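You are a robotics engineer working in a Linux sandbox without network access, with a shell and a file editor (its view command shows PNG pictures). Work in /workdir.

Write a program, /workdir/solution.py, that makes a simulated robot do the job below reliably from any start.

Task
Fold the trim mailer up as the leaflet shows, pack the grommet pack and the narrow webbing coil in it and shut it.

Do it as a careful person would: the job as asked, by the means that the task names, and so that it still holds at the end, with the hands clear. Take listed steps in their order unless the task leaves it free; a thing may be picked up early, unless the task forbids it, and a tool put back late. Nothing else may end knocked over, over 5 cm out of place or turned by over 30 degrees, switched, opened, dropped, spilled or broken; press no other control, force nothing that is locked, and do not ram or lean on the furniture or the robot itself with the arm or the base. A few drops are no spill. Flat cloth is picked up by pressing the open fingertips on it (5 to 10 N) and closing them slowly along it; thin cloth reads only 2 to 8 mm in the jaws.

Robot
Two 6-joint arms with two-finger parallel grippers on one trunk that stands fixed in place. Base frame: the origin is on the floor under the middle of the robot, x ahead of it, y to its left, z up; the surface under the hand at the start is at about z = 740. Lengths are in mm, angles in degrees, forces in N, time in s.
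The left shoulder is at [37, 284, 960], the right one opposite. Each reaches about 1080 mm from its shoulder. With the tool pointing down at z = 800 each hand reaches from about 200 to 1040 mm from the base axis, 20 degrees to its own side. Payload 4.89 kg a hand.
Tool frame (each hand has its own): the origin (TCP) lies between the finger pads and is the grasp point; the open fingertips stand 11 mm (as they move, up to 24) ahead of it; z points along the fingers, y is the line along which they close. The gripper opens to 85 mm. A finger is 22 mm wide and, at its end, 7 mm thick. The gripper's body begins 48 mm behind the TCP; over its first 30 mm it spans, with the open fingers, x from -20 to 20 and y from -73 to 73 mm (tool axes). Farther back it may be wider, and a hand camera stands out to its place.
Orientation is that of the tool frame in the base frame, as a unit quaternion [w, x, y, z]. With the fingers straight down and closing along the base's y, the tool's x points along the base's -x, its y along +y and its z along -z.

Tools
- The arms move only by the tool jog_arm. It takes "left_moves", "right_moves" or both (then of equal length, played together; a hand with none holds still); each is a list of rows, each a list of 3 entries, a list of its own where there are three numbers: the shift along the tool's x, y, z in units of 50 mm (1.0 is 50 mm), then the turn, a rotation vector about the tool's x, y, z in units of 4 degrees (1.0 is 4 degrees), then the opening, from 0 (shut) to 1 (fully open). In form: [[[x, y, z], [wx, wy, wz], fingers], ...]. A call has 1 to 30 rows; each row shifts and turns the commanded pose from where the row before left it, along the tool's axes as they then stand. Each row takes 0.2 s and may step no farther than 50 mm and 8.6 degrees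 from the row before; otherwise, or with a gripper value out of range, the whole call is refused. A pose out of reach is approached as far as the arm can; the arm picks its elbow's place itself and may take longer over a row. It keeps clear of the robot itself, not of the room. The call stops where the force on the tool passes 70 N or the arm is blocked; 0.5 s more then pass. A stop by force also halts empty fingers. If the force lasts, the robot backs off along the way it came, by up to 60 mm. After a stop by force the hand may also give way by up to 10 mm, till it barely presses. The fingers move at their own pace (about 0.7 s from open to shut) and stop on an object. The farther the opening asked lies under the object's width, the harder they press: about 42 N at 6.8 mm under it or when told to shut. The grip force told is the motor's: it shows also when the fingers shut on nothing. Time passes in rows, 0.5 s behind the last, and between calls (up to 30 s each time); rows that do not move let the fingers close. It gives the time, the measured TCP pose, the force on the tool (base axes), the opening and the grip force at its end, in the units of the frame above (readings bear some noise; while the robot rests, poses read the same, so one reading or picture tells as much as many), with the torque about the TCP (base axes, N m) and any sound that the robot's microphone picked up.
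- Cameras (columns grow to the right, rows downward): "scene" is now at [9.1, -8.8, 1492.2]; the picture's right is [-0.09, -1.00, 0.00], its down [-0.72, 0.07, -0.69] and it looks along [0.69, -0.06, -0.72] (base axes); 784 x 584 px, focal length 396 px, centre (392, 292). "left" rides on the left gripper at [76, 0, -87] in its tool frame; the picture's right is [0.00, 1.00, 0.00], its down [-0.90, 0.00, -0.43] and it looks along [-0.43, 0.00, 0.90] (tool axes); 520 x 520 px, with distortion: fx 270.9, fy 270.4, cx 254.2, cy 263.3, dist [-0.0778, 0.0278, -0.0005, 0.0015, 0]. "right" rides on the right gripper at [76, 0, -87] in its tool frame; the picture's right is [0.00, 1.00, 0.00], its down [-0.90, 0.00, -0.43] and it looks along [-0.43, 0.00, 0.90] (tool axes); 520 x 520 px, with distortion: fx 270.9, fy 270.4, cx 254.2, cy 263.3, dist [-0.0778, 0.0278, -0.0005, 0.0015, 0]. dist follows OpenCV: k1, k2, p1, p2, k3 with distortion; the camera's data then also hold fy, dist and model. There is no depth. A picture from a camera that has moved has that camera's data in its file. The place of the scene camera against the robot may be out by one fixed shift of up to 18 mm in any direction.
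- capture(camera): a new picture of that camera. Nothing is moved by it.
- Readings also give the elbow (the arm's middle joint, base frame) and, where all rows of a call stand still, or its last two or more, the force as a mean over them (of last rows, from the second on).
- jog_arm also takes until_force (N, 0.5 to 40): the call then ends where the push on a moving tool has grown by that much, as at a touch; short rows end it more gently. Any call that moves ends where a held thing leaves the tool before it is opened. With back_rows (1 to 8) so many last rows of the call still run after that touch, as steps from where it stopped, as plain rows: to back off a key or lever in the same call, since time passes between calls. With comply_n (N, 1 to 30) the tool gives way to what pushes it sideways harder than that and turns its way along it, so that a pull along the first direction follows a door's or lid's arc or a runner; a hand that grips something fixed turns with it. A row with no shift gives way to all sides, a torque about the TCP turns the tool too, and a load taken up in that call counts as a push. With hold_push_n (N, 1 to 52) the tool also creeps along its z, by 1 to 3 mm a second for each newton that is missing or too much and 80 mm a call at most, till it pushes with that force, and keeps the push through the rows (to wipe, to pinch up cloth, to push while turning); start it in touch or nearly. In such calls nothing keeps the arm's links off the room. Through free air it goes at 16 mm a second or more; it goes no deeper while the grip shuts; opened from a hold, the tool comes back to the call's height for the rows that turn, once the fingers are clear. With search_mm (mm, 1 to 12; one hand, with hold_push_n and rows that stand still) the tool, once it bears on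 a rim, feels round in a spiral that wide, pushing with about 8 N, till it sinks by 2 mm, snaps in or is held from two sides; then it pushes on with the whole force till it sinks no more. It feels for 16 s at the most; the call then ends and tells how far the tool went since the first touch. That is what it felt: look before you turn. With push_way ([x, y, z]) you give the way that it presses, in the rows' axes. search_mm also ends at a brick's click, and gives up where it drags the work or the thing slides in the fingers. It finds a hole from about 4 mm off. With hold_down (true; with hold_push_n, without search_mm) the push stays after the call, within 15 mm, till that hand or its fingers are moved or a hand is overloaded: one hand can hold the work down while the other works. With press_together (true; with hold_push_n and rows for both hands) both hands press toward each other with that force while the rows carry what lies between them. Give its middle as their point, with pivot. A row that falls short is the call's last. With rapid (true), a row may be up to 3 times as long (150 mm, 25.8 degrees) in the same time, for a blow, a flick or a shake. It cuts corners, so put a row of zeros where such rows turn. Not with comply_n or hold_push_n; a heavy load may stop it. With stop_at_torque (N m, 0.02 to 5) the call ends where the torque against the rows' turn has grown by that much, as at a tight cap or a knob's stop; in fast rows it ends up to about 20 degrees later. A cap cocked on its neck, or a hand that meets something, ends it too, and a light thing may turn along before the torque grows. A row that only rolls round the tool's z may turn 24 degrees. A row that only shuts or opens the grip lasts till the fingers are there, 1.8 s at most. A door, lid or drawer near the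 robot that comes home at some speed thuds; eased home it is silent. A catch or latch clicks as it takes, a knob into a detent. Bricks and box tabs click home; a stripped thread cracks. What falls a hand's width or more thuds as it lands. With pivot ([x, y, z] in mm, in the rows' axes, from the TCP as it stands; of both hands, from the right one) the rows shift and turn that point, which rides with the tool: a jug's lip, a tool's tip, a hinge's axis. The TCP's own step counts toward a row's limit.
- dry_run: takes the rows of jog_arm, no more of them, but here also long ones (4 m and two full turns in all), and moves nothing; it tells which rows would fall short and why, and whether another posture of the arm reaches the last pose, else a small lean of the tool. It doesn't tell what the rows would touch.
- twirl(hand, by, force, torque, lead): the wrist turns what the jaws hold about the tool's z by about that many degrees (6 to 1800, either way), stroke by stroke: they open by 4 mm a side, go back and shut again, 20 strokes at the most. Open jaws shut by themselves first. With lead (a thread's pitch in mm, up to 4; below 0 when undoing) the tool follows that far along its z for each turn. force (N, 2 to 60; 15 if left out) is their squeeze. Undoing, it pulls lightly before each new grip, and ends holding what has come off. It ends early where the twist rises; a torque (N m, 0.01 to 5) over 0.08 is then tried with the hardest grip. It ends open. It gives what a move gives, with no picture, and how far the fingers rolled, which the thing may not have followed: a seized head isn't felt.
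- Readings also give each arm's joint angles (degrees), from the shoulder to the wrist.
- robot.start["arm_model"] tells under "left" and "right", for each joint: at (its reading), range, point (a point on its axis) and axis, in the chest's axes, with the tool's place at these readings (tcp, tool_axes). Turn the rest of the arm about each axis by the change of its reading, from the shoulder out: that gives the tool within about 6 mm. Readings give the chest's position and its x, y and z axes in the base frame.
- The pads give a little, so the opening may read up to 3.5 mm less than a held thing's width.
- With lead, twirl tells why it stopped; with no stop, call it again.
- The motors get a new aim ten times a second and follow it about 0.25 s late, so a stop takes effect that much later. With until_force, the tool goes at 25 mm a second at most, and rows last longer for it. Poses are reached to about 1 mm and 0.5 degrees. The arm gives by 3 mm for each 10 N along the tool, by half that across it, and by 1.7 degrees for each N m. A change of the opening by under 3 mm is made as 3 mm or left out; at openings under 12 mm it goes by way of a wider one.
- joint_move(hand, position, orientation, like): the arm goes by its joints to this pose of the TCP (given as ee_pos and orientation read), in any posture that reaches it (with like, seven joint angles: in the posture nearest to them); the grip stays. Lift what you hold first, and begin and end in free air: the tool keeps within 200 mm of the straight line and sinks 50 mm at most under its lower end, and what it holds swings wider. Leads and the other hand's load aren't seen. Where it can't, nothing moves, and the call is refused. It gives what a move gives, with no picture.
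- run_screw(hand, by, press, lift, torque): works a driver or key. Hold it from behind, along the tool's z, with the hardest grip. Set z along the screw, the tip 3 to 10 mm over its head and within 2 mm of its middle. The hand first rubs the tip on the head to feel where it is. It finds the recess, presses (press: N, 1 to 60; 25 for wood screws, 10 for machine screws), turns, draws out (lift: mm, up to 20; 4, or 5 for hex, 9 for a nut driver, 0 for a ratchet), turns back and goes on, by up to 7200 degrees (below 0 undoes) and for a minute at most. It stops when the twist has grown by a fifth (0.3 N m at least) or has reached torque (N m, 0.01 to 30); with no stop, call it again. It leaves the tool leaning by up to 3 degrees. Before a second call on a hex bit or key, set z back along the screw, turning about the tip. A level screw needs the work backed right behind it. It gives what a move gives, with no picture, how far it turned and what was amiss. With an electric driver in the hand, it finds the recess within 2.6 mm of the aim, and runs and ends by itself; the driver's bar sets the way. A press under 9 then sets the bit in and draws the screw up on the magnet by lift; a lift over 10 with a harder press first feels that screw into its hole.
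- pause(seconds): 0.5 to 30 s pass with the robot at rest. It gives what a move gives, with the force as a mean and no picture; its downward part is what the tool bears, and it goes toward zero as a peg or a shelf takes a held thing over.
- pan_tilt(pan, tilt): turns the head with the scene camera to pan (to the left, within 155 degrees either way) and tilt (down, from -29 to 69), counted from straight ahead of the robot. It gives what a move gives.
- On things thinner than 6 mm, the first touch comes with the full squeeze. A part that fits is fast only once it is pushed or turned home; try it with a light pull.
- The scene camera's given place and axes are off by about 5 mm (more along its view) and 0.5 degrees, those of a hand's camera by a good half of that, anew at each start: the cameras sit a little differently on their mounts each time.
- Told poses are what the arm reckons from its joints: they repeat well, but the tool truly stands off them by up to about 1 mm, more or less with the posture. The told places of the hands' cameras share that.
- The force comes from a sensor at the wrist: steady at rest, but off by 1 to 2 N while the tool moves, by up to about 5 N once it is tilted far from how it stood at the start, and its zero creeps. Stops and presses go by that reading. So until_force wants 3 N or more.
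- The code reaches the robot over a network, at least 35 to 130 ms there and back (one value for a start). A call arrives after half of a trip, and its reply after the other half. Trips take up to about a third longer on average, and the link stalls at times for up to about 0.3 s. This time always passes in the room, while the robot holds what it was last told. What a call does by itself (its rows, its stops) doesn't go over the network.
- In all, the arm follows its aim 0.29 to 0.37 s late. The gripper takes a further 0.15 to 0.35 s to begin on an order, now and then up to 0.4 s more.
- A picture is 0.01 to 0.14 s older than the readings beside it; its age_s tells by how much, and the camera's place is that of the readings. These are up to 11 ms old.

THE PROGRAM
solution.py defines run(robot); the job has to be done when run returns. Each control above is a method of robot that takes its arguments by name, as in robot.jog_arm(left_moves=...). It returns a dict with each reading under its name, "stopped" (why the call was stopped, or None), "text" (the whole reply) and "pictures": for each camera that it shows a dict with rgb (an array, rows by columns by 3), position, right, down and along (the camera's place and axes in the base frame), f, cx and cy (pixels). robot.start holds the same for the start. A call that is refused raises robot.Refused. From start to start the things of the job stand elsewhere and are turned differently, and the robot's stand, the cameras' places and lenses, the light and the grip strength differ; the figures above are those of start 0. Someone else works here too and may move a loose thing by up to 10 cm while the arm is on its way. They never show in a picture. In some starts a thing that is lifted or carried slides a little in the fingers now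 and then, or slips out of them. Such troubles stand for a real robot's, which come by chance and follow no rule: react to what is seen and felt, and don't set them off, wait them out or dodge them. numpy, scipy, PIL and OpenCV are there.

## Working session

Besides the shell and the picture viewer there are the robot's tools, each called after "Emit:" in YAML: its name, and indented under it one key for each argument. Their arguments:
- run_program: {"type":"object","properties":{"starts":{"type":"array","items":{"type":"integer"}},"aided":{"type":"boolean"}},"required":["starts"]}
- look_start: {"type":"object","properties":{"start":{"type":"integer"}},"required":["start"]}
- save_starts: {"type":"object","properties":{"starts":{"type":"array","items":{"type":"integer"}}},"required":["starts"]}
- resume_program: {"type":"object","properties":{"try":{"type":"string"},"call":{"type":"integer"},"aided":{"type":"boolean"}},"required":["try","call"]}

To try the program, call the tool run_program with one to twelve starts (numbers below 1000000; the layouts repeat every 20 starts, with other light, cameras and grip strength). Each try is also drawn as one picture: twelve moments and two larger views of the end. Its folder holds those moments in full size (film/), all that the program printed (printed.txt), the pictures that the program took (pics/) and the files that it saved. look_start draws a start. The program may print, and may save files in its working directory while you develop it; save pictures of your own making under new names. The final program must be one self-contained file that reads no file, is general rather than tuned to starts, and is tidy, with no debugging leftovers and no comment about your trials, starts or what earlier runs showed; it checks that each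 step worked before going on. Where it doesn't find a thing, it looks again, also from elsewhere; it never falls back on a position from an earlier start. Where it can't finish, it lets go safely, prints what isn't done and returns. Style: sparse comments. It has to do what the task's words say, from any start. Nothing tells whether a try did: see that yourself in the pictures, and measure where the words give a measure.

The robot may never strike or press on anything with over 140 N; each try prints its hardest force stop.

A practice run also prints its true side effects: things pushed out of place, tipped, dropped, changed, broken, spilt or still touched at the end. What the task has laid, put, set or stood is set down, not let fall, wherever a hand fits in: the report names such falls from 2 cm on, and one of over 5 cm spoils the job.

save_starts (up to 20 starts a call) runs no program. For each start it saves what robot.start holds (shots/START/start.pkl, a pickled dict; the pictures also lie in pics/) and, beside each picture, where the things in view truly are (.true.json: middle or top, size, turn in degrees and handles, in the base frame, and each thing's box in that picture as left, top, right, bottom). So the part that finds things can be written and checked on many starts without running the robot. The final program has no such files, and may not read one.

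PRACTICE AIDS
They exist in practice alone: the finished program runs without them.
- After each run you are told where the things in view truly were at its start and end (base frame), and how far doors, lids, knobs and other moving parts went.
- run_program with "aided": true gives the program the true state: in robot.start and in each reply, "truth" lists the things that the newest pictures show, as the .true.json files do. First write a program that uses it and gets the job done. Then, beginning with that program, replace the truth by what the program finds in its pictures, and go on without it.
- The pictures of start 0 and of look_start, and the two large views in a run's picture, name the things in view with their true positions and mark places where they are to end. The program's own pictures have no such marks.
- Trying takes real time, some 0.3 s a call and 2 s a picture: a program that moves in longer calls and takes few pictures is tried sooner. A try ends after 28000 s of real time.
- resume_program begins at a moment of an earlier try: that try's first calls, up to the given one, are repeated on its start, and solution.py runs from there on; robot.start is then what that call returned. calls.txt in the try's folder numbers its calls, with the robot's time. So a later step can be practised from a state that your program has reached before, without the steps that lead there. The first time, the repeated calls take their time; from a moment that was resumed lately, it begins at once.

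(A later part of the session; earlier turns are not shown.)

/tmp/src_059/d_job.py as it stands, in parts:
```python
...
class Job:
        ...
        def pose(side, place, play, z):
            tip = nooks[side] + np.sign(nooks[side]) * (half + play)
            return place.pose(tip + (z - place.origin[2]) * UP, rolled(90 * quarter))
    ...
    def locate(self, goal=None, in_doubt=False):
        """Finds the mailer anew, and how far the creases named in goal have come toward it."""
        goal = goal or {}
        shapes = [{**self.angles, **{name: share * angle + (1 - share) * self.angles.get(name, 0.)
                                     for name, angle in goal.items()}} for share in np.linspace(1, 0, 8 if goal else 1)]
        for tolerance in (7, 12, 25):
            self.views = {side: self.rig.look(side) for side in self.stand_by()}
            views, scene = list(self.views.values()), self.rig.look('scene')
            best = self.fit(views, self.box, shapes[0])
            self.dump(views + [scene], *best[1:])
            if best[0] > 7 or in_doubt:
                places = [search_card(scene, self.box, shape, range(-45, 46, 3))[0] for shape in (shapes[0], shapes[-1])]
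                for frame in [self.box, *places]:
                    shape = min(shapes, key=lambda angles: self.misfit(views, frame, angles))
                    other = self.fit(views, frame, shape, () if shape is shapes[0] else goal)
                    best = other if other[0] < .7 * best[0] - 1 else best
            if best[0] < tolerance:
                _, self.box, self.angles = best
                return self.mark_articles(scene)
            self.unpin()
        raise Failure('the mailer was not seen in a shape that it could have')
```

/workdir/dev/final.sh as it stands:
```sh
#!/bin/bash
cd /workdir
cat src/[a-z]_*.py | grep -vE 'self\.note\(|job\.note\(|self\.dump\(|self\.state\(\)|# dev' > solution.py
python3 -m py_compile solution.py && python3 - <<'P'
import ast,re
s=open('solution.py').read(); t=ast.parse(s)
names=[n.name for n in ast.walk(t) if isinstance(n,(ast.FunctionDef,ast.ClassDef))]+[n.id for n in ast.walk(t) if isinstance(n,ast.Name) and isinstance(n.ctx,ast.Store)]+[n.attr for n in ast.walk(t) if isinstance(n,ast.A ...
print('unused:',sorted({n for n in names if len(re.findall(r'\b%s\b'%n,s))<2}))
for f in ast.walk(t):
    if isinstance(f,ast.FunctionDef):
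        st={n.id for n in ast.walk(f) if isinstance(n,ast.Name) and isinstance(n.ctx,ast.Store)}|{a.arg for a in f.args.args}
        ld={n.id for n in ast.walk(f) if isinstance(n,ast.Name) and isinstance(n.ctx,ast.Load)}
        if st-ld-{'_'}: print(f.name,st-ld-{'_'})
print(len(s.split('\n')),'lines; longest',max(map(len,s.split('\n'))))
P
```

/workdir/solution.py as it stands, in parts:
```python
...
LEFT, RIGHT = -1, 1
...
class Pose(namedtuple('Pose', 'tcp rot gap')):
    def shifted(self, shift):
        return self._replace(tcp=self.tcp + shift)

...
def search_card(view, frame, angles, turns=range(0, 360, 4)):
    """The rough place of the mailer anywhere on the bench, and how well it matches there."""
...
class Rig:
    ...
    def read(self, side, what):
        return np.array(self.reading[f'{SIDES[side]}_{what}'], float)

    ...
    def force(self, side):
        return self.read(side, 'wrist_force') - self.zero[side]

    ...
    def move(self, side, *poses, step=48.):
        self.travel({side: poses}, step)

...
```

```bash
cd /workdir && cat src/a_geom.py src/c_rig.py src/g_shut.py
```

```text
"""Folds a roll-end mailer from its flat blank, packs two articles in it and shuts it."""
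from collections import Counter, namedtuple
from functools import partial

import cv2
import numpy as np
from scipy.optimize import least_squares
from scipy.spatial.transform import Rotation

LEFT, RIGHT = -1, 1
SIDES = {LEFT: 'left', RIGHT: 'right'}
UP = np.array([0., 0., 1.])
OPEN = 85.
CARD = 2.8
BENCH_Z, BENCH_DEPTH = 740., 390.


class Failure(Exception):
    pass


def vec(*a):
    return np.array(a, float)


def unit(a):
    a = np.asarray(a, float)
    return a / np.linalg.norm(a)


def sind(a):
    return np.sin(np.radians(a))


def cosd(a):
    return np.cos(np.radians(a))


def wrap(a, period=360.):
    return (a + period / 2) % period - period / 2


def sweep(start, end, step):
    return np.linspace(start, end, int(abs(end - start) / step - 1e-6) + 2)[1:]


def spin(axis, angle):
    return Rotation.from_rotvec(unit(axis) * np.radians(angle)).as_matrix()


def turn_between(a, b):
    return Rotation.from_matrix(a.T @ b).as_rotvec()


def heading(angle):
    return vec(cosd(angle), sind(angle), 0)


def attitude(lean=(1, 0), tilt=0., camera=(0, -1)):
    """Tool axes, the wrist leaning by tilt toward lean and the camera on the side named."""
    upright = np.column_stack([unit([*camera, 0]), np.cross(-UP, unit([*camera, 0])), -UP])
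    return spin(np.cross(UP, [*lean, 0]), tilt) @ upright


def leaning(side, tilt, toward=0., roll=None):
    """The wrist leaning out to one side, swung toward the back by toward; the camera in front."""
    roll = toward if roll is None else roll
    return attitude((side * cosd(toward), sind(toward)), tilt, (side * sind(roll), -cosd(roll)))


def tip_reach(gap):
    """How far the fingertips stand ahead of the TCP."""
    return np.sqrt(57.5 ** 2 - (gap / 2 - 5.7) ** 2) - 33.


class Pose(namedtuple('Pose', 'tcp rot gap')):
    def shifted(self, shift):
        return self._replace(tcp=self.tcp + shift)

    def backed(self, way):
        return self.shifted(-way * self.rot[:, 2])

    def tip(self, finger=0):
        return self.tcp + self.rot @ [0, finger * self.gap / 2, tip_reach(self.gap)]

    def hulls(self):
        """The gripper as convex parts: two for each finger, and last the body with the camera."""
        def section(xs, ys, z):
            return [(x, y, z) for x in xs for y in ys]
        tip, half, parts = tip_reach(self.gap), self.gap / 2, []
        for s in (1, -1):
            knee = section((-14, 14), (s * (half - 1), s * (half + 30)), tip - 45)
            parts += [knee + section((-12, 12), (s * (half - 1), s * (half + 11)), tip),
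                      knee + section((-20, 20), (0, s * 73), -70)]
        parts.append(section((-56, 102), (-45, 45), -80) + section((-56, 60), (-45, 45), -220))
        return [self.tcp + np.array(part) @ self.rot.T for part in parts]


class Frame:
    """A place on the bench. For the mailer: u to the right, v toward the lid, z up from the bench."""

    def __init__(self, origin, yaw):
        self.origin, self.yaw = np.array(origin, float), wrap(yaw)
        self.axes = spin(UP, yaw)

    def point(self, p):
        return self.origin + np.asarray(p, float) @ self.axes.T

    def local(self, p):
        return (np.asarray(p, float) - self.origin) @ self.axes

    def pose(self, tip, rot, gap=0., finger=0):
        """The pose that puts the point between the fingertips, or the tip of one pad, at tip."""
        rot = self.axes @ rot
        return Pose(self.point(tip) - rot @ [0, finger * gap / 2, tip_reach(gap)], rot, gap)


# The die cut: each panel's parent, a point and the way of its crease, and its outline.
WALL_V, LID_V, TUCK_V = 56.4, 114., 223.8
OUTER_U, TOP_U, INNER_U, END_U, EAR_U, WING_U = 93.4, 151.3, 158.1, 212., 89.9, 81.9
RIM_Z = 60.7


def mirrored(half):
    return half + [(-u, v) for u, v in half[::-1]]


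def die_cut():
    panels = {
        'base': (None, None, None, mirrored([(OUTER_U, -WALL_V), (OUTER_U, WALL_V)])),
        'front': ('base', (0, -WALL_V), (-1, 0), mirrored(
            [(EAR_U, -WALL_V), (EAR_U, -113), (10.5, -113), (9, -107.5), (4.5, -103.5)])),
        'back': ('base', (0, WALL_V), (1, 0), mirrored([(EAR_U, WALL_V), (EAR_U, LID_V)])),
        'lid': ('back', (0, LID_V), (1, 0), mirrored([(WING_U, LID_V), (WING_U, TUCK_V)])),
        'tuck': ('lid', (0, TUCK_V), (1, 0), mirrored(
            [(76.5, TUCK_V), (76.5, 254), (74, 264), (66, 272), (56, 275)])),
    }
    ear = [(EAR_U, 59), (137, 59), (141, 63), (141, 95.5), (116, 109), (EAR_U, 111)]
    for s in (LEFT, RIGHT):
        def add(name, parent, u, outline):
            panels[name, s] = (parent, (s * u, 0), (0, -s), [(s * a, b) for a, b in outline])
        add('front ear', 'front', EAR_U, [(u, -v) for u, v in ear])
        add('back ear', 'back', EAR_U, ear)
        add('outer', 'base', OUTER_U, [(OUTER_U, -57), (TOP_U, -57), (TOP_U, 57), (OUTER_U, 57)])
        add('top', ('outer', s), TOP_U, [(TOP_U, -53), (INNER_U, -53), (INNER_U, 53), (TOP_U, 53)])
        add('inner', ('top', s), INNER_U, [
            (INNER_U, -53), (END_U, -49.8), (END_U, -40), (215, -38), (215, -21), (END_U, -19),
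            (END_U, 19), (215, 21), (215, 38), (END_U, 40), (END_U, 49.8), (INNER_U, 53)])
        add('wing', 'lid', WING_U, [(WING_U, 116.5), (89, 118), (97, 123), (107, 133), (118, 147),
                                    (129.5, 164), (129.5, 200), (WING_U, 216.5)])
    return panels


PANELS = die_cut()


def fold(angles):
    """For each panel the turn and shift that take its flat place to its folded one."""
    placed = {}
    for name, (parent, point, way, _) in PANELS.items():
        if parent is None:
            placed[name] = np.eye(3), vec(0, 0, CARD / 2)
            continue
        rot, shift = placed[parent]
        bend, point = spin([*way, 0], angles.get(name, 0.)), vec(*point, 0)
        placed[name] = rot @ bend, shift + rot @ (point - bend @ point)
    return placed


def outlines(angles):
    return {name: np.pad(PANELS[name][3], ((0, 0), (0, 1))) @ rot.T + shift
            for name, (rot, shift) in fold(angles).items()}


def spot_on(panel, spot, angles):
    """Where a point of the flat blank lies once folded, and how its panel is turned."""
    rot, shift = fold(angles)[panel]
    return rot @ vec(*spot, 0) + shift, rot


def standoff(rot, normal, finger=0):
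    """How far from a face the tip of one pad, or of both when shut, is as the finger touches it."""
    corners = [(x * a, y * b, z) for x, y, z in ((11, 7, 0), (7.5, 12.5, -7), (11, 7, -10))
               for a in (1, -1) for b in ((0, finger) if finger else (1, -1))]
    return -(corners @ rot.T @ normal).min()


# ---------------------------------------------------------------- the robot

DOWN = np.diag([-1., 1., -1.])
TOO_FAR, SLIPPED = 'out of reach', 'left the tool'


def split_turn(rot):
    """The tool's lean off the vertical, and its roll away from camera-toward-the-robot."""
    axis = np.cross(-UP, rot[:, 2])
    lean = axis / max(np.linalg.norm(axis), 1e-9) * np.arccos(np.clip(-rot[2, 2], -1, 1))
    level = Rotation.from_rotvec(-lean).as_matrix() @ rot
    return np.r_[lean, np.arctan2(-level[1, 0], -level[0, 0])]


def join_turn(turn):
    return Rotation.from_rotvec(turn[:3]).as_matrix() @ spin(UP, np.degrees(turn[3])) @ DOWN


def glide(start, goal, step):
    """Poses along a straight line; the wrist never rolls round by the far side."""
    a, b = split_turn(start.rot), split_turn(goal.rot)
    count = int(max(np.linalg.norm(goal.tcp - start.tcp) / step - 1e-6, 0)) + 1
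    while True:
        poses = [Pose(start.tcp + (goal.tcp - start.tcp) * t, join_turn(a + (b - a) * t), goal.gap)
                 for t in np.linspace(0, 1, count + 1)]
        if all(np.linalg.norm(turn_between(p.rot, q.rot)) < np.radians(8.4) for p, q in zip(poses, poses[1:])):
            return poses[1:]
        count += 1


class Rig:
    def __init__(self, robot):
        self.robot, self.reading = robot, robot.start
        self.mounts = {name: np.zeros(6) for name in ('scene', 'left', 'right')}
        self.aim = {side: self.pose(side) for side in SIDES}
        self.zero = {side: np.zeros(3) for side in SIDES}
        self.clicks = 0

    def read(self, side, what):
        return np.array(self.reading[f'{SIDES[side]}_{what}'], float)

    def pose(self, side):
        rot = Rotation.from_quat(np.roll(self.read(side, 'orientation'), -1)).as_matrix()
        return Pose(self.read(side, 'ee_pos'), rot, float(np.clip(self.read(side, 'width'), 0, OPEN)))

    def width(self, side):
        return float(self.read(side, 'width'))

    def force(self, side):
        return self.read(side, 'wrist_force') - self.zero[side]

    def tare(self, side):
        self.zero[side] = self.read(side, 'wrist_force')

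    def rebase(self, side):
        self.aim[side] = self.pose(side)._replace(gap=self.aim[side].gap)

    def wait(self, seconds):
        while seconds > 0:
            self.reading = self.robot.pause(seconds=float(np.clip(seconds, .5, 30)))
            seconds -= 30

    def look(self, camera):
        name = SIDES.get(camera, camera)
        view = View(name, self.robot.capture(camera=name)['pictures'][name], self.mounts[name])
        for side in SIDES:
            view.hide(self.pose(side).hulls()[:4 if side == camera else 5])
        return view

    def play(self, paths, **options):
        """Runs one row for each pose. Returns why the robot stopped early, if it did."""
        length = max(map(len, paths.values()))
        paths = {side: path + path[-1:] * (length - len(path)) for side, path in paths.items()}
        for first in range(0, length, 30):
            moves = {}
            for side, path in paths.items():
                rows = moves[SIDES[side] + '_moves'] = []
                for pose in path[first:first + 30]:
                    last, self.aim[side] = self.aim[side], pose
                    rows.append([((pose.tcp - last.tcp) @ last.rot / 50).tolist(),
                                 (np.degrees(turn_between(last.rot, pose.rot)) / 4).tolist(),
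                                 float(np.clip(pose.gap / OPEN, 0, 1))])
            self.reading = self.robot.jog_arm(**moves, **options)
            self.clicks += self.reading['text'].count('click')
            stopped = self.reading['stopped'] or (TOO_FAR if TOO_FAR in self.reading['text'] else None)
            if stopped:
                for side in paths:
                    self.rebase(side)
                return stopped
        return None

    def path(self, side, poses, step):
        ends = [self.aim[side], *poses]
        return [pose for a, b in zip(ends, ends[1:]) for pose in glide(a, b, step)]

    def follow(self, goals, step):
        """Runs through the poses, and on past one just out of reach or card that leaves the fingers."""
        for _ in range(8):
            paths = {side: self.path(side, poses, step) for side, poses in goals.items()}
            stopped = self.play(paths)
            if not stopped:
                return
            if stopped != TOO_FAR and SLIPPED not in stopped:
                break
            print('resumed after', stopped[:40])  # dev
            done = {side: np.argmin([np.linalg.norm(pose.tcp - self.aim[side].tcp) for pose in path])
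                    + (stopped == TOO_FAR) for side, path in paths.items()}
            goals = {side: path[done[side]:] for side, path in paths.items() if path[done[side]:]}
            if not goals:
                return
        raise Failure(stopped)

    def push(self, side, *poses, step=12.):
        """A move in touch with the work."""
        self.follow({side: poses}, step)

    def travel(self, goals, step=48.):
        """A move of one hand or both through free air."""
        self.follow(goals, step)
        for side, poses in goals.items():
            self.rebase(side)
            self.tare(side)
            if np.linalg.norm(self.aim[side].tcp - poses[-1].tcp) > 20:
                raise Failure(f'the {SIDES[side]} hand did not get where it was sent')

    def move(self, side, *poses, step=48.):
        self.travel({side: poses}, step)

    def grip(self, side, gap):
        self.play({side: [self.aim[side]._replace(gap=gap)]})
        return self.width(side)

    def feel(self, side, shift, step=2., newtons=4.):
        """Moves on until something is touched; tells whether it was."""
        return bool(self.play({side: self.path(side, [self.aim[side].shifted(shift)], step)}, until_force=newtons))

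    def bear(self, side, load, slack=3., tries=3):
        """Leans on what the fingers touch with this force, by the arm's own give."""
        for _ in range(tries):
            missing = load + self.force(side)
            if np.linalg.norm(missing) < slack:
                break
            rot = self.aim[side].rot
            self.push(side, self.aim[side].shifted(rot @ (missing @ rot * [.2, .2, .33])), step=4.)
        return -self.force(side) @ unit(load)

    # ------------------------------------------------------------ shutting

    def on_tuck(self, side, bend=0., gap=0.):
        """The jaws on the tuck flap from its free edge, the flap bent over this far."""
        angles = {**self.angles, 'lid': -bend / 14, 'tuck': bend}
        point, turn = spot_on('tuck', (side * 25, TUCK_V + 16), angles)
        upright = attitude((side, 0), 15, (side, 0))
        return self.box.pose(point, turn @ spin((1, 0, 0), -90) @ upright, 3.)._replace(gap=gap)

    def take_tuck(self, side):
        rig, pose = self.rig, self.on_tuck(side, gap=45.)
        rig.move(side, pose.backed(50).shifted(self.box.axes @ vec(side * 90, -60, 0)), pose.backed(50), pose)
        if not 1.2 < rig.grip(side, 0) < 6:
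            raise Failure('the tuck flap was not gripped')
        self.note('tuck taken', side, rig.width(side))

    def leave_tuck(self, side):
        self.rig.grip(side, 45)
        self.rig.move(side, self.rig.aim[side].backed(50))

    def fold_wing(self, side):
        """Sweeps a wing round while the other hand steadies the lid."""
        rig, wing = self.rig, ('wing', side)

        def pose(angle, press=0.):
            rot = leaning(side, 55, np.interp(angle, (0, 90), (15, -20)))
            return self.at_face(wing, (side * 119, 182), {wing: angle}, rot, press=press)
        self.take_tuck(-side)
        rig.move(side, pose(0, -22).backed(70), pose(0, -22))
        rig.push(side, *map(pose, sweep(0, 162, 15)), step=20.)
        rig.wait(3)
        self.note('wing', side)
        rig.push(side, *map(pose, sweep(162, 70, 20)), step=25.)
        rig.move(side, self.standby(side))
        self.leave_tuck(-side)
        rig.move(-side, rig.aim[-side].shifted(self.box.axes @ vec(-side * 110, -50, 0)), self.standby(-side))

    def bend_tuck(self, side):
        """Creases the tuck flap only so far that it keeps the spring which holds the lid shut."""
        rig = self.rig
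        self.take_tuck(side)
        rig.push(side, *[self.on_tuck(side, a) for a in sweep(0, 72, 8)], step=30.)
        rig.wait(4)
        self.note('tuck bent', side)
        rig.push(side, *[self.on_tuck(side, a) for a in sweep(72, 40, 8)], step=30.)
        self.leave_tuck(side)
        self.angles['tuck'] = 39.

    def steering(self, side, lid, tuck):
        """The front fingertip on the tuck flap's face; with the flap bent right over, the rear one meets the lid."""
        rot = attitude((0, -1), np.interp(lid, (0, 55, 75), (-15, 4, 22)), (side, 0))
        give = np.interp(lid, (0, 40), (0, 5))
        return self.at_face('tuck', (0, TUCK_V + 25), {'lid': lid, 'tuck': tuck}, rot, 39., -np.sign(rot[1, 1]), give)

    def on_lid(self, side, lid):
        """The rear fingertip on the lid, the front one drawing clear as the lid goes down."""
        rot = attitude((0, -1), np.interp(lid, (73, 78, 90), (18, 1, -12)), (side, 0))
        gap = np.interp(lid, (73, 78), (39, 58))
        return self.at_face('lid', (0, TUCK_V - 46), {'lid': lid}, rot, gap, np.sign(rot[1, 1]), 1.)

    def steer_tuck(self, side):
        """Lowers the lid with the tuck flap bent so far over that it enters behind the front wall."""
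        rig, lid, rest = self.rig, float(np.clip(self.angles['lid'] - 2, 0, 52)), self.angles['tuck']
        leg = [(lid, rest), *[(a, max(b, rest)) for a, b in ((15, rest + 20), (40, 94)) if a > lid + 8], (55, 118)]
        start = self.steering(side, lid, rest)
        rig.move(side, start.shifted(70 * UP), start.shifted(12 * UP))
        rig.push(side, *[self.steering(side, a, np.interp(a, *zip(*leg)))
                         for a in np.r_[np.linspace(lid, 55, 19), sweep(55, 74, 3)]], step=8.)
        self.note('steered', side, rig.width(side))
        rig.push(side, *[self.on_lid(side, a) for a in sweep(73, 78, 1)], step=3.)
        self.note('freed', side)

    def shut(self, side):
        """One hand pins the box by the top of a side wall, clear of the wing, and the other works the lid."""
        rig, rot = self.rig, leaning(-side, 58)
        self.hold(-side, self.box.pose((-side * 91, 8, RIM_Z), rot, 26., side * np.sign(rot[0, 1])), 17., 40.)
        if self.angles.get('tuck', 0.) < 20:
            self.bend_tuck(side)
        if self.angles['lid'] < 72:
            self.steer_tuck(side)
        else:
            rig.move(side, self.on_lid(side, 78).shifted(70 * UP), self.on_lid(side, 78).shifted(15 * UP))
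        rig.push(side, *[self.on_lid(side, a) for a in sweep(78, 93, 2)], step=5.)
        rig.wait(2)
        self.note('down', side, rig.clicks)
        rig.move(side, rig.aim[side].shifted(60 * UP), self.standby(side))
        self.unpin()

    def is_shut(self):
        if self.angles['lid'] > 75:
            self.note('lid', None, [round(self.misfit(self.views.values(), angles={**self.angles, 'lid': a}), 1) for a in (90, 88, 83, 76)])
            self.angles['lid'] = min((88., 83., 76.), key=lambda angle: self.misfit(
                self.views.values(), angles={**self.angles, 'lid': angle}) - angle / 10)
        return self.angles['lid'] > 85
```

```bash
cd /workdir && cat src/b_sight.py
```

```text
# ---------------------------------------------------------------- pictures

class View:
    """One picture. mount corrects the camera's told place: a shift and a turn in its own axes."""

    def __init__(self, name, shot, mount):
        self.name, self.mount = name, mount
        self.rgb = np.asarray(shot['rgb'])[..., :3].astype(np.float32)
        self.place = np.array(shot['position'], float)
        self.axes = Rotation.from_matrix(np.column_stack(
            [shot['right'], shot['down'], shot['along']])).as_matrix()
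        self.focal = vec(shot['f'], shot.get('fy') or shot['f'])
        self.centre = vec(shot['cx'], shot['cy'])
        self.dist = np.zeros(5) if shot.get('dist') is None else np.array(shot['dist'], float)
        self.warmth = self.rgb[..., 0] - self.rgb[..., 2]
        smooth = cv2.GaussianBlur(self.rgb, (0, 0), .7)
        self.hue, self.sat, val = cv2.split(cv2.cvtColor(smooth / 255, cv2.COLOR_RGB2HSV))
        self.dark = val < .2
        self.bench = (self.hue > 170) & (self.hue < 250) & (self.sat > .05) & ~self.dark
        self.blue = self.bench & (self.warmth < np.percentile(np.r_[self.warmth[self.bench], -1], 30) * .45)
        self.warm = (self.hue > 8) & (self.hue < 80) & (self.sat > .15) & (smooth[..., 0] - smooth[..., 2] > 25)

    def eye(self):
        return self.place + self.axes @ self.mount[:3]

    def project(self, points):
        axes = self.axes @ Rotation.from_rotvec(np.radians(self.mount[3:])).as_matrix()
        seen = (np.asarray(points, float) - self.eye()) @ axes
        depth = np.maximum(seen[..., 2], 20.)
        x, y = np.clip(seen[..., 0] / depth, -3, 3), np.clip(seen[..., 1] / depth, -3, 3)
        k1, k2, p1, p2, k3 = self.dist
        r = x * x + y * y
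        gain = 1 + r * (k1 + r * (k2 + r * k3))
        bent = np.stack([x * gain + 2 * p1 * x * y + p2 * (r + 2 * x * x),
                         y * gain + 2 * p2 * x * y + p1 * (r + 2 * y * y)], -1)
        return self.centre + self.focal * bent

    def inside(self, pixels, margin=0):
        size = vec(*self.warmth.shape[::-1])
        return ((pixels >= margin) & (pixels <= size - 1 - margin)).all(-1)

    def sample(self, image, pixels):
        where = pixels.astype(np.float32).reshape(len(pixels), -1, 2)
        return cv2.remap(image.astype(np.float32), where, None, cv2.INTER_LINEAR).reshape(pixels.shape[:-1])

    def chart(self, image, xs, ys, z):
        """The image laid onto a level plane; rows run along x, columns along y."""
        grid = np.stack(np.broadcast_arrays(xs[:, None], ys[None, :], z), -1)
        return self.sample(image, self.project(grid))

    def hide(self, hulls):
        """Takes the grippers, whose grey may pass for the bench's blue, out of the colour masks."""
        free = np.ones(self.warmth.shape, np.uint8)
        for points in hulls:
            cv2.fillConvexPoly(free, cv2.convexHull(np.int32(self.project(points))), 0)
        self.bench, self.blue, self.warm = (mask & (free > 0) for mask in (self.bench, self.blue, self.warm))

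    def paint(self, solids):
        mask = np.zeros(self.warmth.shape, np.uint8)
        for top, bottom in solids:
            a, b = (np.round(self.project(face) * 8).astype(np.int32) for face in (top, bottom))
            sides = np.stack([a, np.roll(a, 1, 0), np.roll(b, 1, 0), b], 1)
            for face in [a, b, *sides]:
                cv2.fillPoly(mask, [face], 1, shift=3)
        return mask


def densify(outline, step):
    """Points along a closed outline, with the way it runs at each, clear of its corners."""
    points, ways = [], []
    for a, b in zip(np.array(outline, float), np.roll(np.array(outline, float), -1, 0)):
        n = int(np.linalg.norm(b - a) / step)
        points += [a + (b - a) * (k + .5) / n for k in range(n)]
        ways += [unit(b - a)] * n
    return np.pad(points, ((0, 0), (0, 1))), np.pad(ways, ((0, 0), (0, 1)))


RIMS = {name: densify(panel[3], 5.) for name, panel in PANELS.items()}
RIM_PANEL = [name for name, (points, _) in RIMS.items() for _ in points]


def card_rims(frame, angles):
    """Points on the middle of every card edge, with the edge's way and the panel's normal."""
    points, ways, normals = [], [], []
    for name, (rot, shift) in fold(angles).items():
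        points.append(RIMS[name][0] @ rot.T + shift)
        ways.append(RIMS[name][1] @ rot.T)
        normals.append(np.tile(rot[:, 2], (len(points[-1]), 1)))
    return frame.point(np.vstack(points)), np.vstack(ways) @ frame.axes.T, np.vstack(normals) @ frame.axes.T


def card_solids(frame, angles):
    placed = fold(angles)
    return [tuple(frame.point(outline + s * CARD / 2 * placed[name][0][:, 2]) for s in (1, -1))
            for name, outline in outlines(angles).items()]


def find_edges(view, pixels, outward, reach):
    """Along each outward line, where the warm card gives way to the blue bench."""
    steps = np.arange(-reach - 3, reach + 3.01, .5)
    line = pixels[:, None] + outward[:, None] * steps[None, :, None]
    warmth = view.sample(view.warmth, line)
    bench, card = view.sample(view.bench, line), view.sample(view.warm, line)
    drop = (warmth[:, 4:-8] - warmth[:, 8:-4]) * (bench[:, 12:] > .5) * (card[:, :-12] > .5)
    best = np.argmax(drop * (1 - .3 * np.abs(steps[6:-6]) / reach), 1)
    rows = np.arange(len(pixels))
    window = warmth[rows[:, None], best[:, None] + np.arange(13)]
    high, low = window[:, :2].mean(1), window[:, -2:].mean(1)
    share = np.clip((window - low[:, None]) / np.maximum(high - low, 1)[:, None], 0, 1)
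    return steps[best] - .25 + share.sum(1) / 2, (drop[rows, best] > 15) & (high - low > 30)


def match_outline(view, frame, angles, reach):
    """Pairs the model's outline against the bench with the one in the picture."""
    points, ways, normals = card_rims(frame, angles)
    middle = view.project(points)
    along = view.project(points + ways) - middle
    across = along[:, ::-1] * [1, -1] / np.maximum(np.linalg.norm(along, axis=1), 1e-6)[:, None]
    model = view.paint(card_solids(frame, angles))
    thick = ((view.project(points + normals * CARD / 2) - middle) * across).sum(1)
    clear = np.abs(thick)[:, None] + 2.
    covered = [view.sample(model, middle + s * across * clear) > .5 for s in (1, -1)]
    side = np.where(covered[0], -1, 1)
    face, outward = np.where(thick * side > 0, CARD / 2, -CARD / 2), across * side[:, None]
    pixels = view.project(points + normals * face[:, None])
    keep = np.flatnonzero((covered[0] != covered[1]) & view.inside(pixels, 5)
                          & (view.sample(model, pixels + 4 * outward) < .5))
    if not len(keep):
        return keep, face[keep], outward[keep], pixels[keep]
    offset, found = find_edges(view, pixels[keep], outward[keep], reach)
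    keep = keep[found]
    return keep, face[keep], outward[keep], pixels[keep] + outward[keep] * offset[found, None]


def fit_card(views, frame, angles, loose=(), calibrate=(), reaches=(10, 5, 3)):
    """Fits the mailer's place, the loose creases and the named cameras' mounts to the pictures.

    Returns the frame, the angles and, for each panel, how many edge points agree.
    """
    mounts = list({view.name: view.mount for view in views if view.name in calibrate}.values())
    start = np.concatenate([frame.origin[:2], [frame.yaw], [angles.get(n, 0.) for n in loose], *mounts])
    spread = np.concatenate([[30, 30, 10], [20] * len(loose), [3, 3, 6, .4, .4, .4] * len(mounts)])
    prior = np.where(np.arange(len(start)) < 3 + len(loose), start, 0.)

    def state(x):
        for k, mount in enumerate(mounts):
            mount[:] = x[3 + len(loose) + 6 * k:][:6]
        return Frame([x[0], x[1], frame.origin[2]], x[2]), {**angles, **dict(zip(loose, x[3:]))}

    def misses(x, matches):
        points, _, normals = card_rims(*state(x))
        return np.concatenate([
            ((view.project(points[keep] + normals[keep] * face[:, None]) - found) * outward).sum(1)
            for view, (keep, face, outward, found) in zip(views, matches)])

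    x = start
    for reach in reaches:
        matches = [match_outline(view, *state(x), reach) for view in views]
        x = least_squares(lambda y: np.r_[misses(y, matches), (y - prior) / spread], x, loss='soft_l1',
                          f_scale=reach / 6, x_scale=spread, max_nfev=12).x
    good = np.concatenate([match[0] for match in matches])[np.abs(misses(x, matches)) < 1.3]
    return (*state(x), Counter(RIM_PANEL[k] for k in good))


def shadow(points, eye, z):
    """Where points appear on the level plane z, seen from the eye."""
    rays = points - eye
    return (eye + rays * (z - eye[2]) / np.minimum(rays[:, 2:], -15))[:, :2]


def misfit(view, frame, angles, bench, others=()):
    """The bench area in cm2 that belies the model: bare within its silhouette, or card just outside it."""
    cell, z = 2., frame.origin[2]
    xs, ys = bench.origin[0] + np.arange(10, BENCH_DEPTH, cell), np.arange(-400, 400, cell)
    shape = np.zeros((len(xs), len(ys)), np.uint8)
    for face in (face for solid in card_solids(frame, angles) for face in solid):
        corners = (shadow(face, view.eye(), z) - (xs[0], ys[0])) / cell
        cv2.fillPoly(shape, [np.int32(corners[:, ::-1] * 8)], 1, shift=3)
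    core = cv2.erode(shape, np.ones((5, 5))) > 0
    band = cv2.dilate(shape, np.ones((25, 25))) > cv2.dilate(shape, np.ones((5, 5)))
    for other in others:
        band &= np.hypot(xs[:, None] - other.origin[0], ys - other.origin[1]) > 75
    cells = view.chart(view.blue, xs, ys, z)[core].sum() + view.chart(view.warm, xs, ys, z)[band].sum()
    return float(cells) * cell ** 2 / 100


def relief(view, frame, angles, panel):
    """How plainly, from 0 to 1, a flap's free edges show near its expected angle, even against other card."""
    grey = cv2.GaussianBlur(np.log(view.rgb[..., 0] + 10), (0, 0), 1.)
    slope = np.hypot(cv2.Sobel(grey, cv2.CV_32F, 1, 0), cv2.Sobel(grey, cv2.CV_32F, 0, 1))
    slope = cv2.dilate(np.minimum(slope / .4, 1), np.ones((3, 3)))
    slope[cv2.dilate(view.dark.astype(np.uint8), np.ones((7, 7))) > 0] = 0
    points = RIMS[panel][0]
    points = points[np.abs(points[:, 0] - PANELS[panel][1][0]) > 12]
    places = [fold({**angles, panel: angles[panel] + off})[panel] for off in range(-6, 13, 3)]
    return max(view.sample(slope, view.project(frame.point(points @ rot.T + shift))).mean() for rot, shift in places)


def search_card(view, frame, angles, turns=range(0, 360, 4)):
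    """The rough place of the mailer anywhere on the bench, and how well it matches there."""
    cell, half, z, eye = 4., 100, frame.origin[2], view.eye()
    xs, ys = np.arange(100, 1450, cell), np.arange(-850, 850, cell)
    votes = view.chart(view.warm, xs, ys, z) - view.chart(view.bench, xs, ys, z)
    best = (-np.inf,)
    for turn in turns:
        shape = np.zeros((2 * half + 1,) * 2, np.uint8)
        for outline in outlines(angles).values():
            corners = shadow(Frame(frame.origin, frame.yaw + turn).point(outline), eye, z) - frame.origin[:2]
            cv2.fillPoly(shape, [np.round(corners[:, ::-1] / cell + half).astype(np.int32)], 1)
        ring = cv2.dilate(shape, np.ones((13, 13), np.uint8)) - shape
        pattern = (shape / shape.sum() - ring / ring.sum()).astype(np.float32)
        _, score, _, (col, row) = cv2.minMaxLoc(cv2.matchTemplate(votes, pattern, cv2.TM_CCORR))
        best = max(best, (score / 2, xs[row + half], ys[col + half], frame.yaw + turn))
    return Frame([best[1], best[2], z], best[3]), best[0]


Article = namedtuple('Article', 'name width length height')
ARTICLES = (Article('grommet pack', 52., 80., 17.), Article('webbing coil', 56., 56., 16.))


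def footprint(article):
    if article.length > article.width:
        return vec(*mirrored([(article.width / 2, -article.length / 2), (article.width / 2, article.length / 2)]))
    return np.array([heading(angle)[:2] for angle in range(0, 360, 15)]) * article.width / 2


def match_article(view, thing, mailer, article, z, near):
    """Lays the article's silhouette over a thing on the bench; returns its place if that fits."""
    top, eye, window = z + article.height, view.eye(), np.arange(-100., 101.)
    thing, bench, ground = (view.chart(mask, near[0] + window, near[1] + window, top)
                            for mask in (thing, view.bench, view.bench | mailer))
    sink, best = article.height / (eye[2] - z), (-np.inf,)
    for yaw in range(0, 180 if article.length > article.width else 1, 2):
        outline = footprint(article) @ spin(UP, yaw)[:2, :2].T
        corners = np.vstack([outline, outline + sink * (eye[:2] - near - outline)])
        shape = np.zeros((141, 141), np.float32)
        cv2.fillConvexPoly(shape, cv2.convexHull(np.int32((corners[:, ::-1] + 70) * 8)), 1., shift=3)
        _, score, _, place = cv2.minMaxLoc(cv2.matchTemplate(thing - bench, shape, cv2.TM_CCORR))
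        if score > best[0]:
            best = score, yaw, place, shape
    _, yaw, (col, row), shape = best
    inner, outer = cv2.erode(shape, np.ones((5, 5))) > 0, cv2.dilate(shape, np.ones((21, 21))) > 0
    outer &= cv2.dilate(shape, np.ones((7, 7))) == 0
    thing, bench, ground = (chart[row:row + 141, col:col + 141] for chart in (thing, bench, ground))
    if thing[inner].mean() > .5 and bench[inner].mean() < .1 and thing[outer].mean() < .2 and ground[outer].mean() > .6:
        return Frame([near[0] + row - 30, near[1] + col - 30, z], yaw)
    return None


def find_article(view, article, frame, angles):
    """The place of an article lying flat on the bench beside the mailer, with u across its width."""
    mailer = cv2.dilate(view.paint(card_solids(frame, angles)), np.ones((5, 5), np.uint8)) > 0
    orange = (view.hue < 39) & (view.sat > .4)
    thing, z = view.warm & ~mailer & (orange if article.length == article.width else ~orange), frame.origin[2]
    xs, ys = np.arange(480., 1140., 3), np.arange(-660., 660., 3)
    seen, bench = (view.chart(mask, xs, ys, z + article.height) for mask in (thing, view.bench))
    seen = cv2.blur(seen, (17, 17)) * np.minimum(cv2.blur(bench, (51, 51)), .5)
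    for _ in range(4):
        _, share, _, (col, row) = cv2.minMaxLoc(seen)
        if share > .08 and (place := match_article(view, thing, mailer, article, z, vec(xs[row], ys[col]))):
            return place
        cv2.circle(seen, (col, row), 18, 0, -1)
    return None


def find_packed(views, article, frame):
    """Where an article lies in the open box, told from the card by its hue; as u and v."""
    us, vs = np.arange(-84., 85.), np.arange(-54., 55.)
    grid = frame.point(np.stack(np.broadcast_arrays(us[:, None], vs, CARD + article.height), -1))
    seen = np.zeros(grid.shape[:2], np.float32)
    for view in views:
        card = (view.paint(card_solids(frame, {'back': 90, 'front': 90})[:5]) > 0) & view.warm
        hue, sat = np.median(view.hue[card]), np.median(view.sat[card])
        glare = view.rgb.min(-1) > 1.7 * np.median(view.rgb.min(-1)[card])
        thing = ((view.hue < hue - 7) & (view.sat > sat) if article.length == article.width
                 else (view.hue > hue + 7) & view.warm | glare & ~view.bench)
        seen = np.maximum(seen, view.sample(thing, view.project(grid)))
    _, share, _, (col, row) = cv2.minMaxLoc(cv2.blur(seen, (45, 45), borderType=cv2.BORDER_CONSTANT))
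    return vec(us[row], vs[col]) if share > .45 else None


def find_bench_edge(view, blank):
    """The near edge of the bench top, as a frame on it with v pointing inward."""
    xs, ys, z = np.arange(380., 760.), np.arange(-400., 401., 6.), blank.origin[2]
    blue = view.chart(view.blue, xs, ys, z)
    hidden = cv2.dilate(view.paint(card_solids(blank, {})) | view.dark, np.ones((9, 9), np.uint8))
    other = (1 - blue) * view.chart(1 - hidden, xs, ys, z)
    before, after = cv2.blur(other, (1, 21))[:-22], cv2.blur(blue, (1, 21))[22:]
    rows = np.argmax(before + after, 0)
    sure = (before + after).max(0) > 1.8
    x, y = xs[rows[sure] + 11], ys[sure]
    if len(x) < 15:
        return None
    near = np.percentile(x, 30)
    line = least_squares(lambda p: p[0] + p[1] * y - x, [near, 0.], loss='cauchy', f_scale=2.)
    if (np.abs(line.fun) < 4).sum() < 15:
        return None
    return Frame([line.x[0], 0, z], -90 - np.degrees(np.arctan(line.x[1])))
```

```bash
cd /workdir && cat src/e_fold.py
```

```text
    # ------------------------------------------------------------ creasing

    def on_floor(self, u, v, rot):
        return self.box.pose((u, v, CARD + standoff(rot, UP)), rot)

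    def hover(self, side, pose):
        """Takes a hand over the mailer and makes sure that the mailer was not moved meanwhile."""
        self.unpin()
        self.rig.move(side, pose)
        self.note('hover', None, round(self.misfit([self.rig.look(-side)]), 1))
        if self.misfit([self.rig.look(-side)]) > 25:
            raise Failure('the mailer is no longer where it was seen')

    def pin(self, side, pose, newtons=32.):
        """Presses the mailer to the bench and keeps it so while the other hand works."""
        rig = self.rig
        self.touch_down(side, pose)
        self.holder = side
        rig.bear(side, -newtons * UP, slack=4., tries=2)
        rig.play({side: [rig.aim[side]] * 3}, hold_push_n=newtons + float(np.clip(rig.zero[side][2], -6, 6)),
                 hold_down=True, push_way=(-UP @ rig.aim[side].rot).tolist())
        self.note('held', side, rig.zero[side])
        if rig.force(side)[2] < newtons / 2:
            raise Failure('the mailer could not be held down')

    def hold(self, side, pose, newtons=32., over=110.):
        self.hover(side, pose.shifted(over * UP))
        self.pin(side, pose, newtons)

    def hold_floor(self, side):
        if self.holder != side:
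            self.hold(side, self.on_floor(side * 4, 11, leaning(side, 26, -40, 42)))

    def let_go(self, side, rise):
        rig = self.rig
        rig.push(side, rig.aim[side]._replace(tcp=rig.pose(side).tcp + 3 * UP), step=5.)
        rig.move(side, rig.aim[side].shifted(rise * UP), self.standby(side))

    def unpin(self, rise=110.):
        if self.holder:
            side, self.holder = self.holder, None
            self.let_go(side, rise)

    def at_face(self, panel, spot, angles, rot, gap=0., finger=0, press=0.):
        """The pose whose fingertip touches the outer face of a panel at this spot."""
        point, turn = spot_on(panel, spot, {**self.angles, **angles})
        normal = -turn[:, 2]
        return self.box.pose(point + normal * (CARD / 2 + standoff(rot, normal, finger) - press), rot, gap, finger)

    def low_hold(self, u=10., v=-34.):
        """The fingers laid low from the front, so that the lid can swing over them."""
        return self.on_floor(u, v, attitude((0, -1), 62))

    def lift_back(self):
        """Tips the blank over the bench's edge to get under a wing, and swings the back wall over by it."""
        rig, rot = self.rig, leaning(RIGHT, 64, 15, -75)
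        if not self.lined_up():
            self.line_up()

        def pose(angle):
            slope = rot[:, 2] @ vec(0, sind(angle), -cosd(angle))
            return self.at_face(('wing', RIGHT), (111, 184), {'back': angle}, rot, press=-max(18 * slope, 0))
        brim, aside = self.low_hold(-25, -101), self.box.axes @ vec(45, 0, 0)
        self.hover(LEFT, brim.shifted(60 * UP))
        rig.travel({LEFT: [brim.shifted(5 * UP)], RIGHT: [pose(20).shifted(aside + z * UP) for z in (70, 0)]})
        rig.push(LEFT, brim.shifted((.28 * self.depth(-25, -107) - 1) * UP), step=2.)
        self.note('tipped', LEFT)
        rig.push(RIGHT, pose(20))
        rig.push(LEFT, brim.shifted(4 * UP), step=3.)
        rig.move(LEFT, brim.shifted(25 * UP), self.low_hold().shifted(25 * UP))
        self.note('released', RIGHT)
        self.pin(LEFT, self.low_hold().shifted(4 * UP))
        rig.push(RIGHT, *map(pose, sweep(20, 138, 7)), step=25.)
        self.note('swung', RIGHT)
        rig.push(RIGHT, *map(pose, sweep(138, 56, 9)), step=25.)
        rig.move(RIGHT, rig.aim[RIGHT].backed(60))

    def behind_back(self, side, angle, height):
        return self.at_face('back', (side * 72, WALL_V + height), {'back': angle}, leaning(side, 62, 30, 0))

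    def crease_back(self):
        """Card springs back by nearly half, so the wall is held bent far over for a while."""
        rig = self.rig
        if not self.holder:
            self.hold(LEFT, self.low_hold(), over=60.)

        def pose(angle):
            return self.behind_back(RIGHT, angle, 46)
        rig.move(RIGHT, pose(46).backed(80), pose(46))
        self.note('behind', RIGHT)
        rig.push(RIGHT, *map(pose, [*sweep(46, 136, 8), *sweep(136, 147, 4)]), step=25.)
        rig.wait(SETTLE)
        self.note('waited', RIGHT)
        rig.push(RIGHT, *map(pose, sweep(147, 70, 10)), step=25.)
        rig.move(RIGHT, rig.aim[RIGHT].backed(100), self.standby(RIGHT))
        self.unpin(60.)

    def at_front_edge(self, angle, clearance=0.):
        """The pose whose outer pad lies behind the front wall, reaching well past its free edge."""
        point, turn = spot_on('front', (35, -113), {'front': angle})
        rot, outward, inner = attitude((0, -1), 35, (1, 0)), -turn[:, 1], turn[:, 2]
        tip = point + (clearance - np.interp(angle, (45, 70), (1., 0))) * outward - inner * CARD / 2
        tip = tip + 14 * (rot[:, 2] if rot[:, 2] @ inner < 0 else -outward)
        return self.box.pose(tip, rot, 40., -np.sign(rot[1, 1]))

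    def raise_front(self):
        """Carries the overhanging front wall round its crease on the face of one pad."""
        if self.depth(35, -113) > -20:
            return self.draw_nearer()
        rig, pose, angle = self.rig, self.at_front_edge, max(self.angles.get('front', 0.) - 15, -4)
        self.hold(LEFT, self.on_floor(-45, 13, leaning(LEFT, 15, -30, 0)))
        rig.move(RIGHT, *[pose(angle, 9).shifted(self.box.axes @ way) for way in ((30, -20, 70), (0, -5, 15), (0, 0, 0))])
        rig.push(RIGHT, *map(pose, [angle, *sweep(angle, 136, 6), *sweep(136, 146, 5)]), step=25.)
        rig.wait(SETTLE)
        self.note('waited')
        rig.push(RIGHT, *map(pose, sweep(146, 70, 8)), step=25.)
        rig.move(RIGHT, rig.aim[RIGHT].shifted(self.box.axes @ vec(0, -25, 45)))

    def fold_ear(self, side, wall):
        """Sweeps an ear round with the shut fingertips, far enough for it to stay square."""
        rig, ear, rear = self.rig, (wall + ' ear', side), wall == 'back'
        outward = vec(0, 1 if rear else -1, 0)

        def pose(angle):
            rot = leaning(side, 49, np.interp(angle, (0, 90), (10, -20))) if rear else leaning(side, 21)
            return self.at_face(ear, (side * 129, outward[1] * (WALL_V + 12)), {ear: angle}, rot)
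        self.hold_floor(-side)
        start = pose(0).shifted(self.box.axes @ outward * 28)
        rig.move(side, start.backed(80), start)
        rig.push(side, *map(pose, sweep(0, 160, 15)), step=20.)
        rig.wait(3)
        self.note('ear', side)
        rig.push(side, *map(pose, sweep(160, 70, 20)), step=25.)
        rig.move(side, rig.aim[side].shifted(self.box.axes @ vec(side * 40 * rear, -15 * rear, 60)), self.standby(side))

    def square_walls(self, side):
        """Pushes the front and back walls upright again; the work on the ears leaves them leaning out."""
        rig = self.rig

        def front(angle):
            return self.at_face('front', (side * 55, -WALL_V - 42), {'front': angle}, attitude((side * .5, -1), 30))

        def back(angle):
            return self.behind_back(side, angle, 42)
        self.hold_floor(-side)
        behind = back(62).backed(80)
        for pose, way in ((front, [front(58).shifted(70 * UP)]),
                          (back, [behind.shifted(self.box.axes @ vec(side * 40, -20, 30)), behind])):
            rig.move(side, *way, pose(60))
            rig.push(side, *map(pose, sweep(60, 94, 9)), step=20.)
            rig.wait(2)
            rig.push(side, *map(pose, sweep(94, 60, 17)), step=25.)
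            rig.move(side, *way[::-1], self.standby(side))

    def at_brink(self):
        return all(self.depth(side * 133, -WALL_V) < -13 for side in SIDES)

    def draw_to_edge(self, side):
        """Slides the mailer by the foot of its front wall till the side flaps overhang the bench."""
        rig, rot = self.rig, leaning(side, 15, 60, 0)
        slant = self.depth(100) - self.depth(-100)
        foot = vec(np.clip(slant, -20, 20), CARD / 2 - WALL_V + standoff(rot, vec(0, 1, 0)), 6 + standoff(rot, UP))
        way = vec(0, max(35 - abs(slant) / 2, 26) - self.depth(), 0)

        def pose(*shift):
            return self.box.pose(foot + shift, rot)
        self.unpin()
        rig.move(side, pose(0, 25, 110), pose(0, 25, 25), pose(0, 6, 0))
        rig.push(side, pose(*way), step=9.)
        self.box = Frame(self.box.point(way), self.box.yaw)
        rig.move(side, pose(0, 20, 10), pose(0, 20, 110), self.standby(side))

    def raise_side(self, side):
        """Lifts a side wall by its overhanging front edge and brings the open jaws in behind it."""
        rig, rot, wall = self.rig, leaning(side, 50, -57, 33), ('outer', side)

        def pose(angle):
            slope = rot[:, 2] @ vec(-side * sind(angle), 0, cosd(angle))
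            return self.at_face(wall, (side * 133, angle / 9 - 56), {wall: angle}, rot, press=min(11 * slope, 0))
        rig.move(side, *[pose(-8).shifted(self.box.axes @ way) for way in ((0, -40, 50), (0, -25, 0), (0, 0, 0))])
        rig.push(side, *map(pose, sweep(-8, 92, 8)), step=20.)
        self.note('side 92', side)
        rig.push(side, *map(pose, sweep(92, 35, 8)), step=20.)
        start = self.rolling(side, 40, 0).shifted(self.box.axes @ vec(side * 28, 0, 0))
        rig.move(side, rig.aim[side].shifted(self.box.axes @ vec(side * 10, -35, -5)),
                 start.shifted(self.box.axes @ vec(side * 15, -90, 0)), start)
        rig.push(side, *[self.rolling(side, a, 0) for a in sweep(40, 90, 10)], step=25.)
        rig.push(side, *[self.rolling(side, 90, a) for a in sweep(0, 100, 8)], step=20.)

    def regain_side(self, side):
        """Stands up a side wall that has sprung back half rolled."""
        rot = leaning(side, 45)

        def pose(u, z):
            return self.box.pose((side * u, -5, z), rot, 58., side * np.sign(rot[0, 1]))
        self.rig.move(side, pose(190, 70), pose(170, 30))
        self.rig.push(side, pose(OUTER_U + 5, 34), self.rolling(side, 90, 100), step=15.)

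    def rolling(self, side, outer, bend):
        """The inner finger on the inner wall, bent over this far, and the outer one backing the outer wall."""
        top = min(.8 * bend, 94.)
        angles = {('outer', side): outer, ('top', side): top, ('inner', side): bend - top}
        lean = np.interp(bend, (100, 155), (35, 0))
        rot = leaning(side, lean)
        finger = -side * np.sign(rot[0, 1])
        tip = self.box.local(self.at_face(('inner', side), (side * 195, -5), angles, rot, 56., finger).tip(finger))
        gap = 56. if bend < 80 else (OUTER_U + CARD / 2 - side * tip[0]) / cosd(lean)
        return self.box.pose(tip, rot, gap, finger)

    def astride(self, side, lean, gap, out=0.):
        """The jaws over a rolled side wall, the outer pad against it."""
        rot = leaning(side, lean)
        return self.box.pose((side * (OUTER_U + CARD / 2 + out), -5, 24), rot, gap, side * np.sign(rot[0, 1]))

    def pinch_side(self, side):
        """Squeezes the roll flat; rocking it outward eases the tabs over the floor."""
        rig = self.rig

        def pinch(lean, width, out):
            rig.push(side, self.astride(side, lean, width, out)._replace(gap=PINCH))
        rig.push(side, self.astride(side, 0, 26), self.astride(side, -3, 23, 1.2))
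        pinch(-3, 21, 1.2)
        for lean in (1, 4, 7, 10):
            if rig.width(side) > 12:
                pinch(lean, rig.width(side), lean / 3)
                self.note('rock', side, lean, rig.width(side))
        pinch(0, min(rig.width(side), 10), 0)
        self.note('flat', side, rig.width(side), rig.read(side, 'gripper_force'))
        return 6 < rig.width(side) < 11

    def latch_side(self, side):
        """Slides the pinch down, which drags the inner wall's tabs into their slots with a click."""
        rig, clicks = self.rig, self.rig.clicks
        for _ in range(4):
            if self.pinch_side(side):
                start = rig.pose(side).tcp[2]
                while start - rig.pose(side).tcp[2] < 4 and rig.force(side)[2] < 55 and start - rig.aim[side].tcp[2] < 28:
                    rig.push(side, rig.aim[side].shifted(-3 * UP), step=2.)
                    self.note('slide', side, rig.width(side), rig.clicks)
                rig.push(side, rig.aim[side]._replace(tcp=rig.pose(side).tcp - 3 * UP))
                self.note('eased', side)
                if rig.clicks > clicks:
                    self.latched.add(side)
                    break
        rig.grip(side, 24)
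        self.note('opened', side)
        rig.move(side, rig.aim[side].shifted(54 * UP))

    def seat_side(self, side):
        """A press on top drives the tabs home; a wall that is not latched gives way under it."""
        rig, top = self.rig, self.box.pose((side * 88, -5, 63), leaning(side, 0))
        self.touch_down(side, top, top.shifted(10 * UP))
        self.note('top', side)
        firm = rig.bear(side, -30 * UP, tries=4) > 18 and self.box.local(rig.pose(side).tip())[2] > RIM_Z - 6
        self.note('seated', side, rig.clicks)
        self.let_go(side, 20. if firm else 70.)
        if not firm:
            self.latched.discard(side)
            raise Failure(f'the {SIDES[side]} wall did not latch')
        self.seated.add(side)

    def fold_side(self, side):
        rig, begun = self.rig, self.angles.get(('top', side), 0.) > 20
        if not (begun or self.at_brink()):
            return self.draw_to_edge(side)
        self.hold_floor(-side)
        if side not in self.latched:
            self.regain_side(side) if begun else self.raise_side(side)
            self.note('roll 100', side)
            rig.push(side, *[self.rolling(side, 90, a) for a in sweep(100, 150, 4)], step=20.)
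            self.note('roll 150', side)
            self.latch_side(side)
        self.seat_side(side)
        self.unpin()
        self.angles.update(front=88., back=88.)

    def is_seated(self, side):
        return side in self.seated

    def slide_back(self, side):
        """Takes the box by a side wall and sets it well onto the bench."""
        rig, grip = self.rig, self.box.pose((side * 90, -5, 35), leaning(side, 0), 10.)._replace(gap=30.)
        rig.move(side, grip.shifted(45 * UP), grip)
        if not 6 < rig.grip(side, 0) < 13:
            raise Failure('the side wall was not gripped')
        way = self.bench.axes @ vec(0, 95 - self.depth(), 0)
        rig.push(side, rig.aim[side].shifted(way), step=15.)
        self.box = Frame(self.box.origin + way, self.box.yaw)
        rig.grip(side, 30)
        rig.move(side, rig.aim[side].shifted(50 * UP), self.standby(side))
```

```bash
cd /workdir && python3 - <<'P'
import re
def sub(f,a,b):
    s=open(f).read(); assert s.count(a)==1,(f,a); open(f,'w').write(s.replace(a,b))
sub('src/d_job.py',"""                places = [search_card(scene, self.box, shape, range(-45, 46, 3))[0] for shape in (shapes[0], shapes[-1])]
""","""                places = [search_card(scene, self.box, shapes[k], range(-45, 46, 3))[0] for k in (0, -1)]
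""")
sub('src/e_fold.py',"""        rig.move(RIGHT, *[pose(angle, 9).shifted(self.box.axes @ way) for way in ((30, -20, 70), (0, -5, 15), (0, 0, 0))])
""","""        way_in = (30, -20, 70), (0, -5, 15), (0, 0, 0)
        rig.move(RIGHT, *[pose(angle, 9).shifted(self.box.axes @ way) for way in way_in])
""")
sub('src/e_fold.py',"""                while start - rig.pose(side).tcp[2] < 4 and rig.force(side)[2] < 55 and start - rig.aim[side].tcp[2] < 28:
""","""                while (rig.pose(side).tcp[2] > start - 4 and rig.aim[side].tcp[2] > start - 28
                       and rig.force(side)[2] < 55):
""")
P
dev/final.sh && cp solution.py dev/cand_061.py && rm -rf /tmp/src_061 && cp -r src /tmp/src_061
```

```text
unused: []
sample {'self'}
rest_pose {'self'}
reach_for {'self'}
1417 lines; longest 120
```

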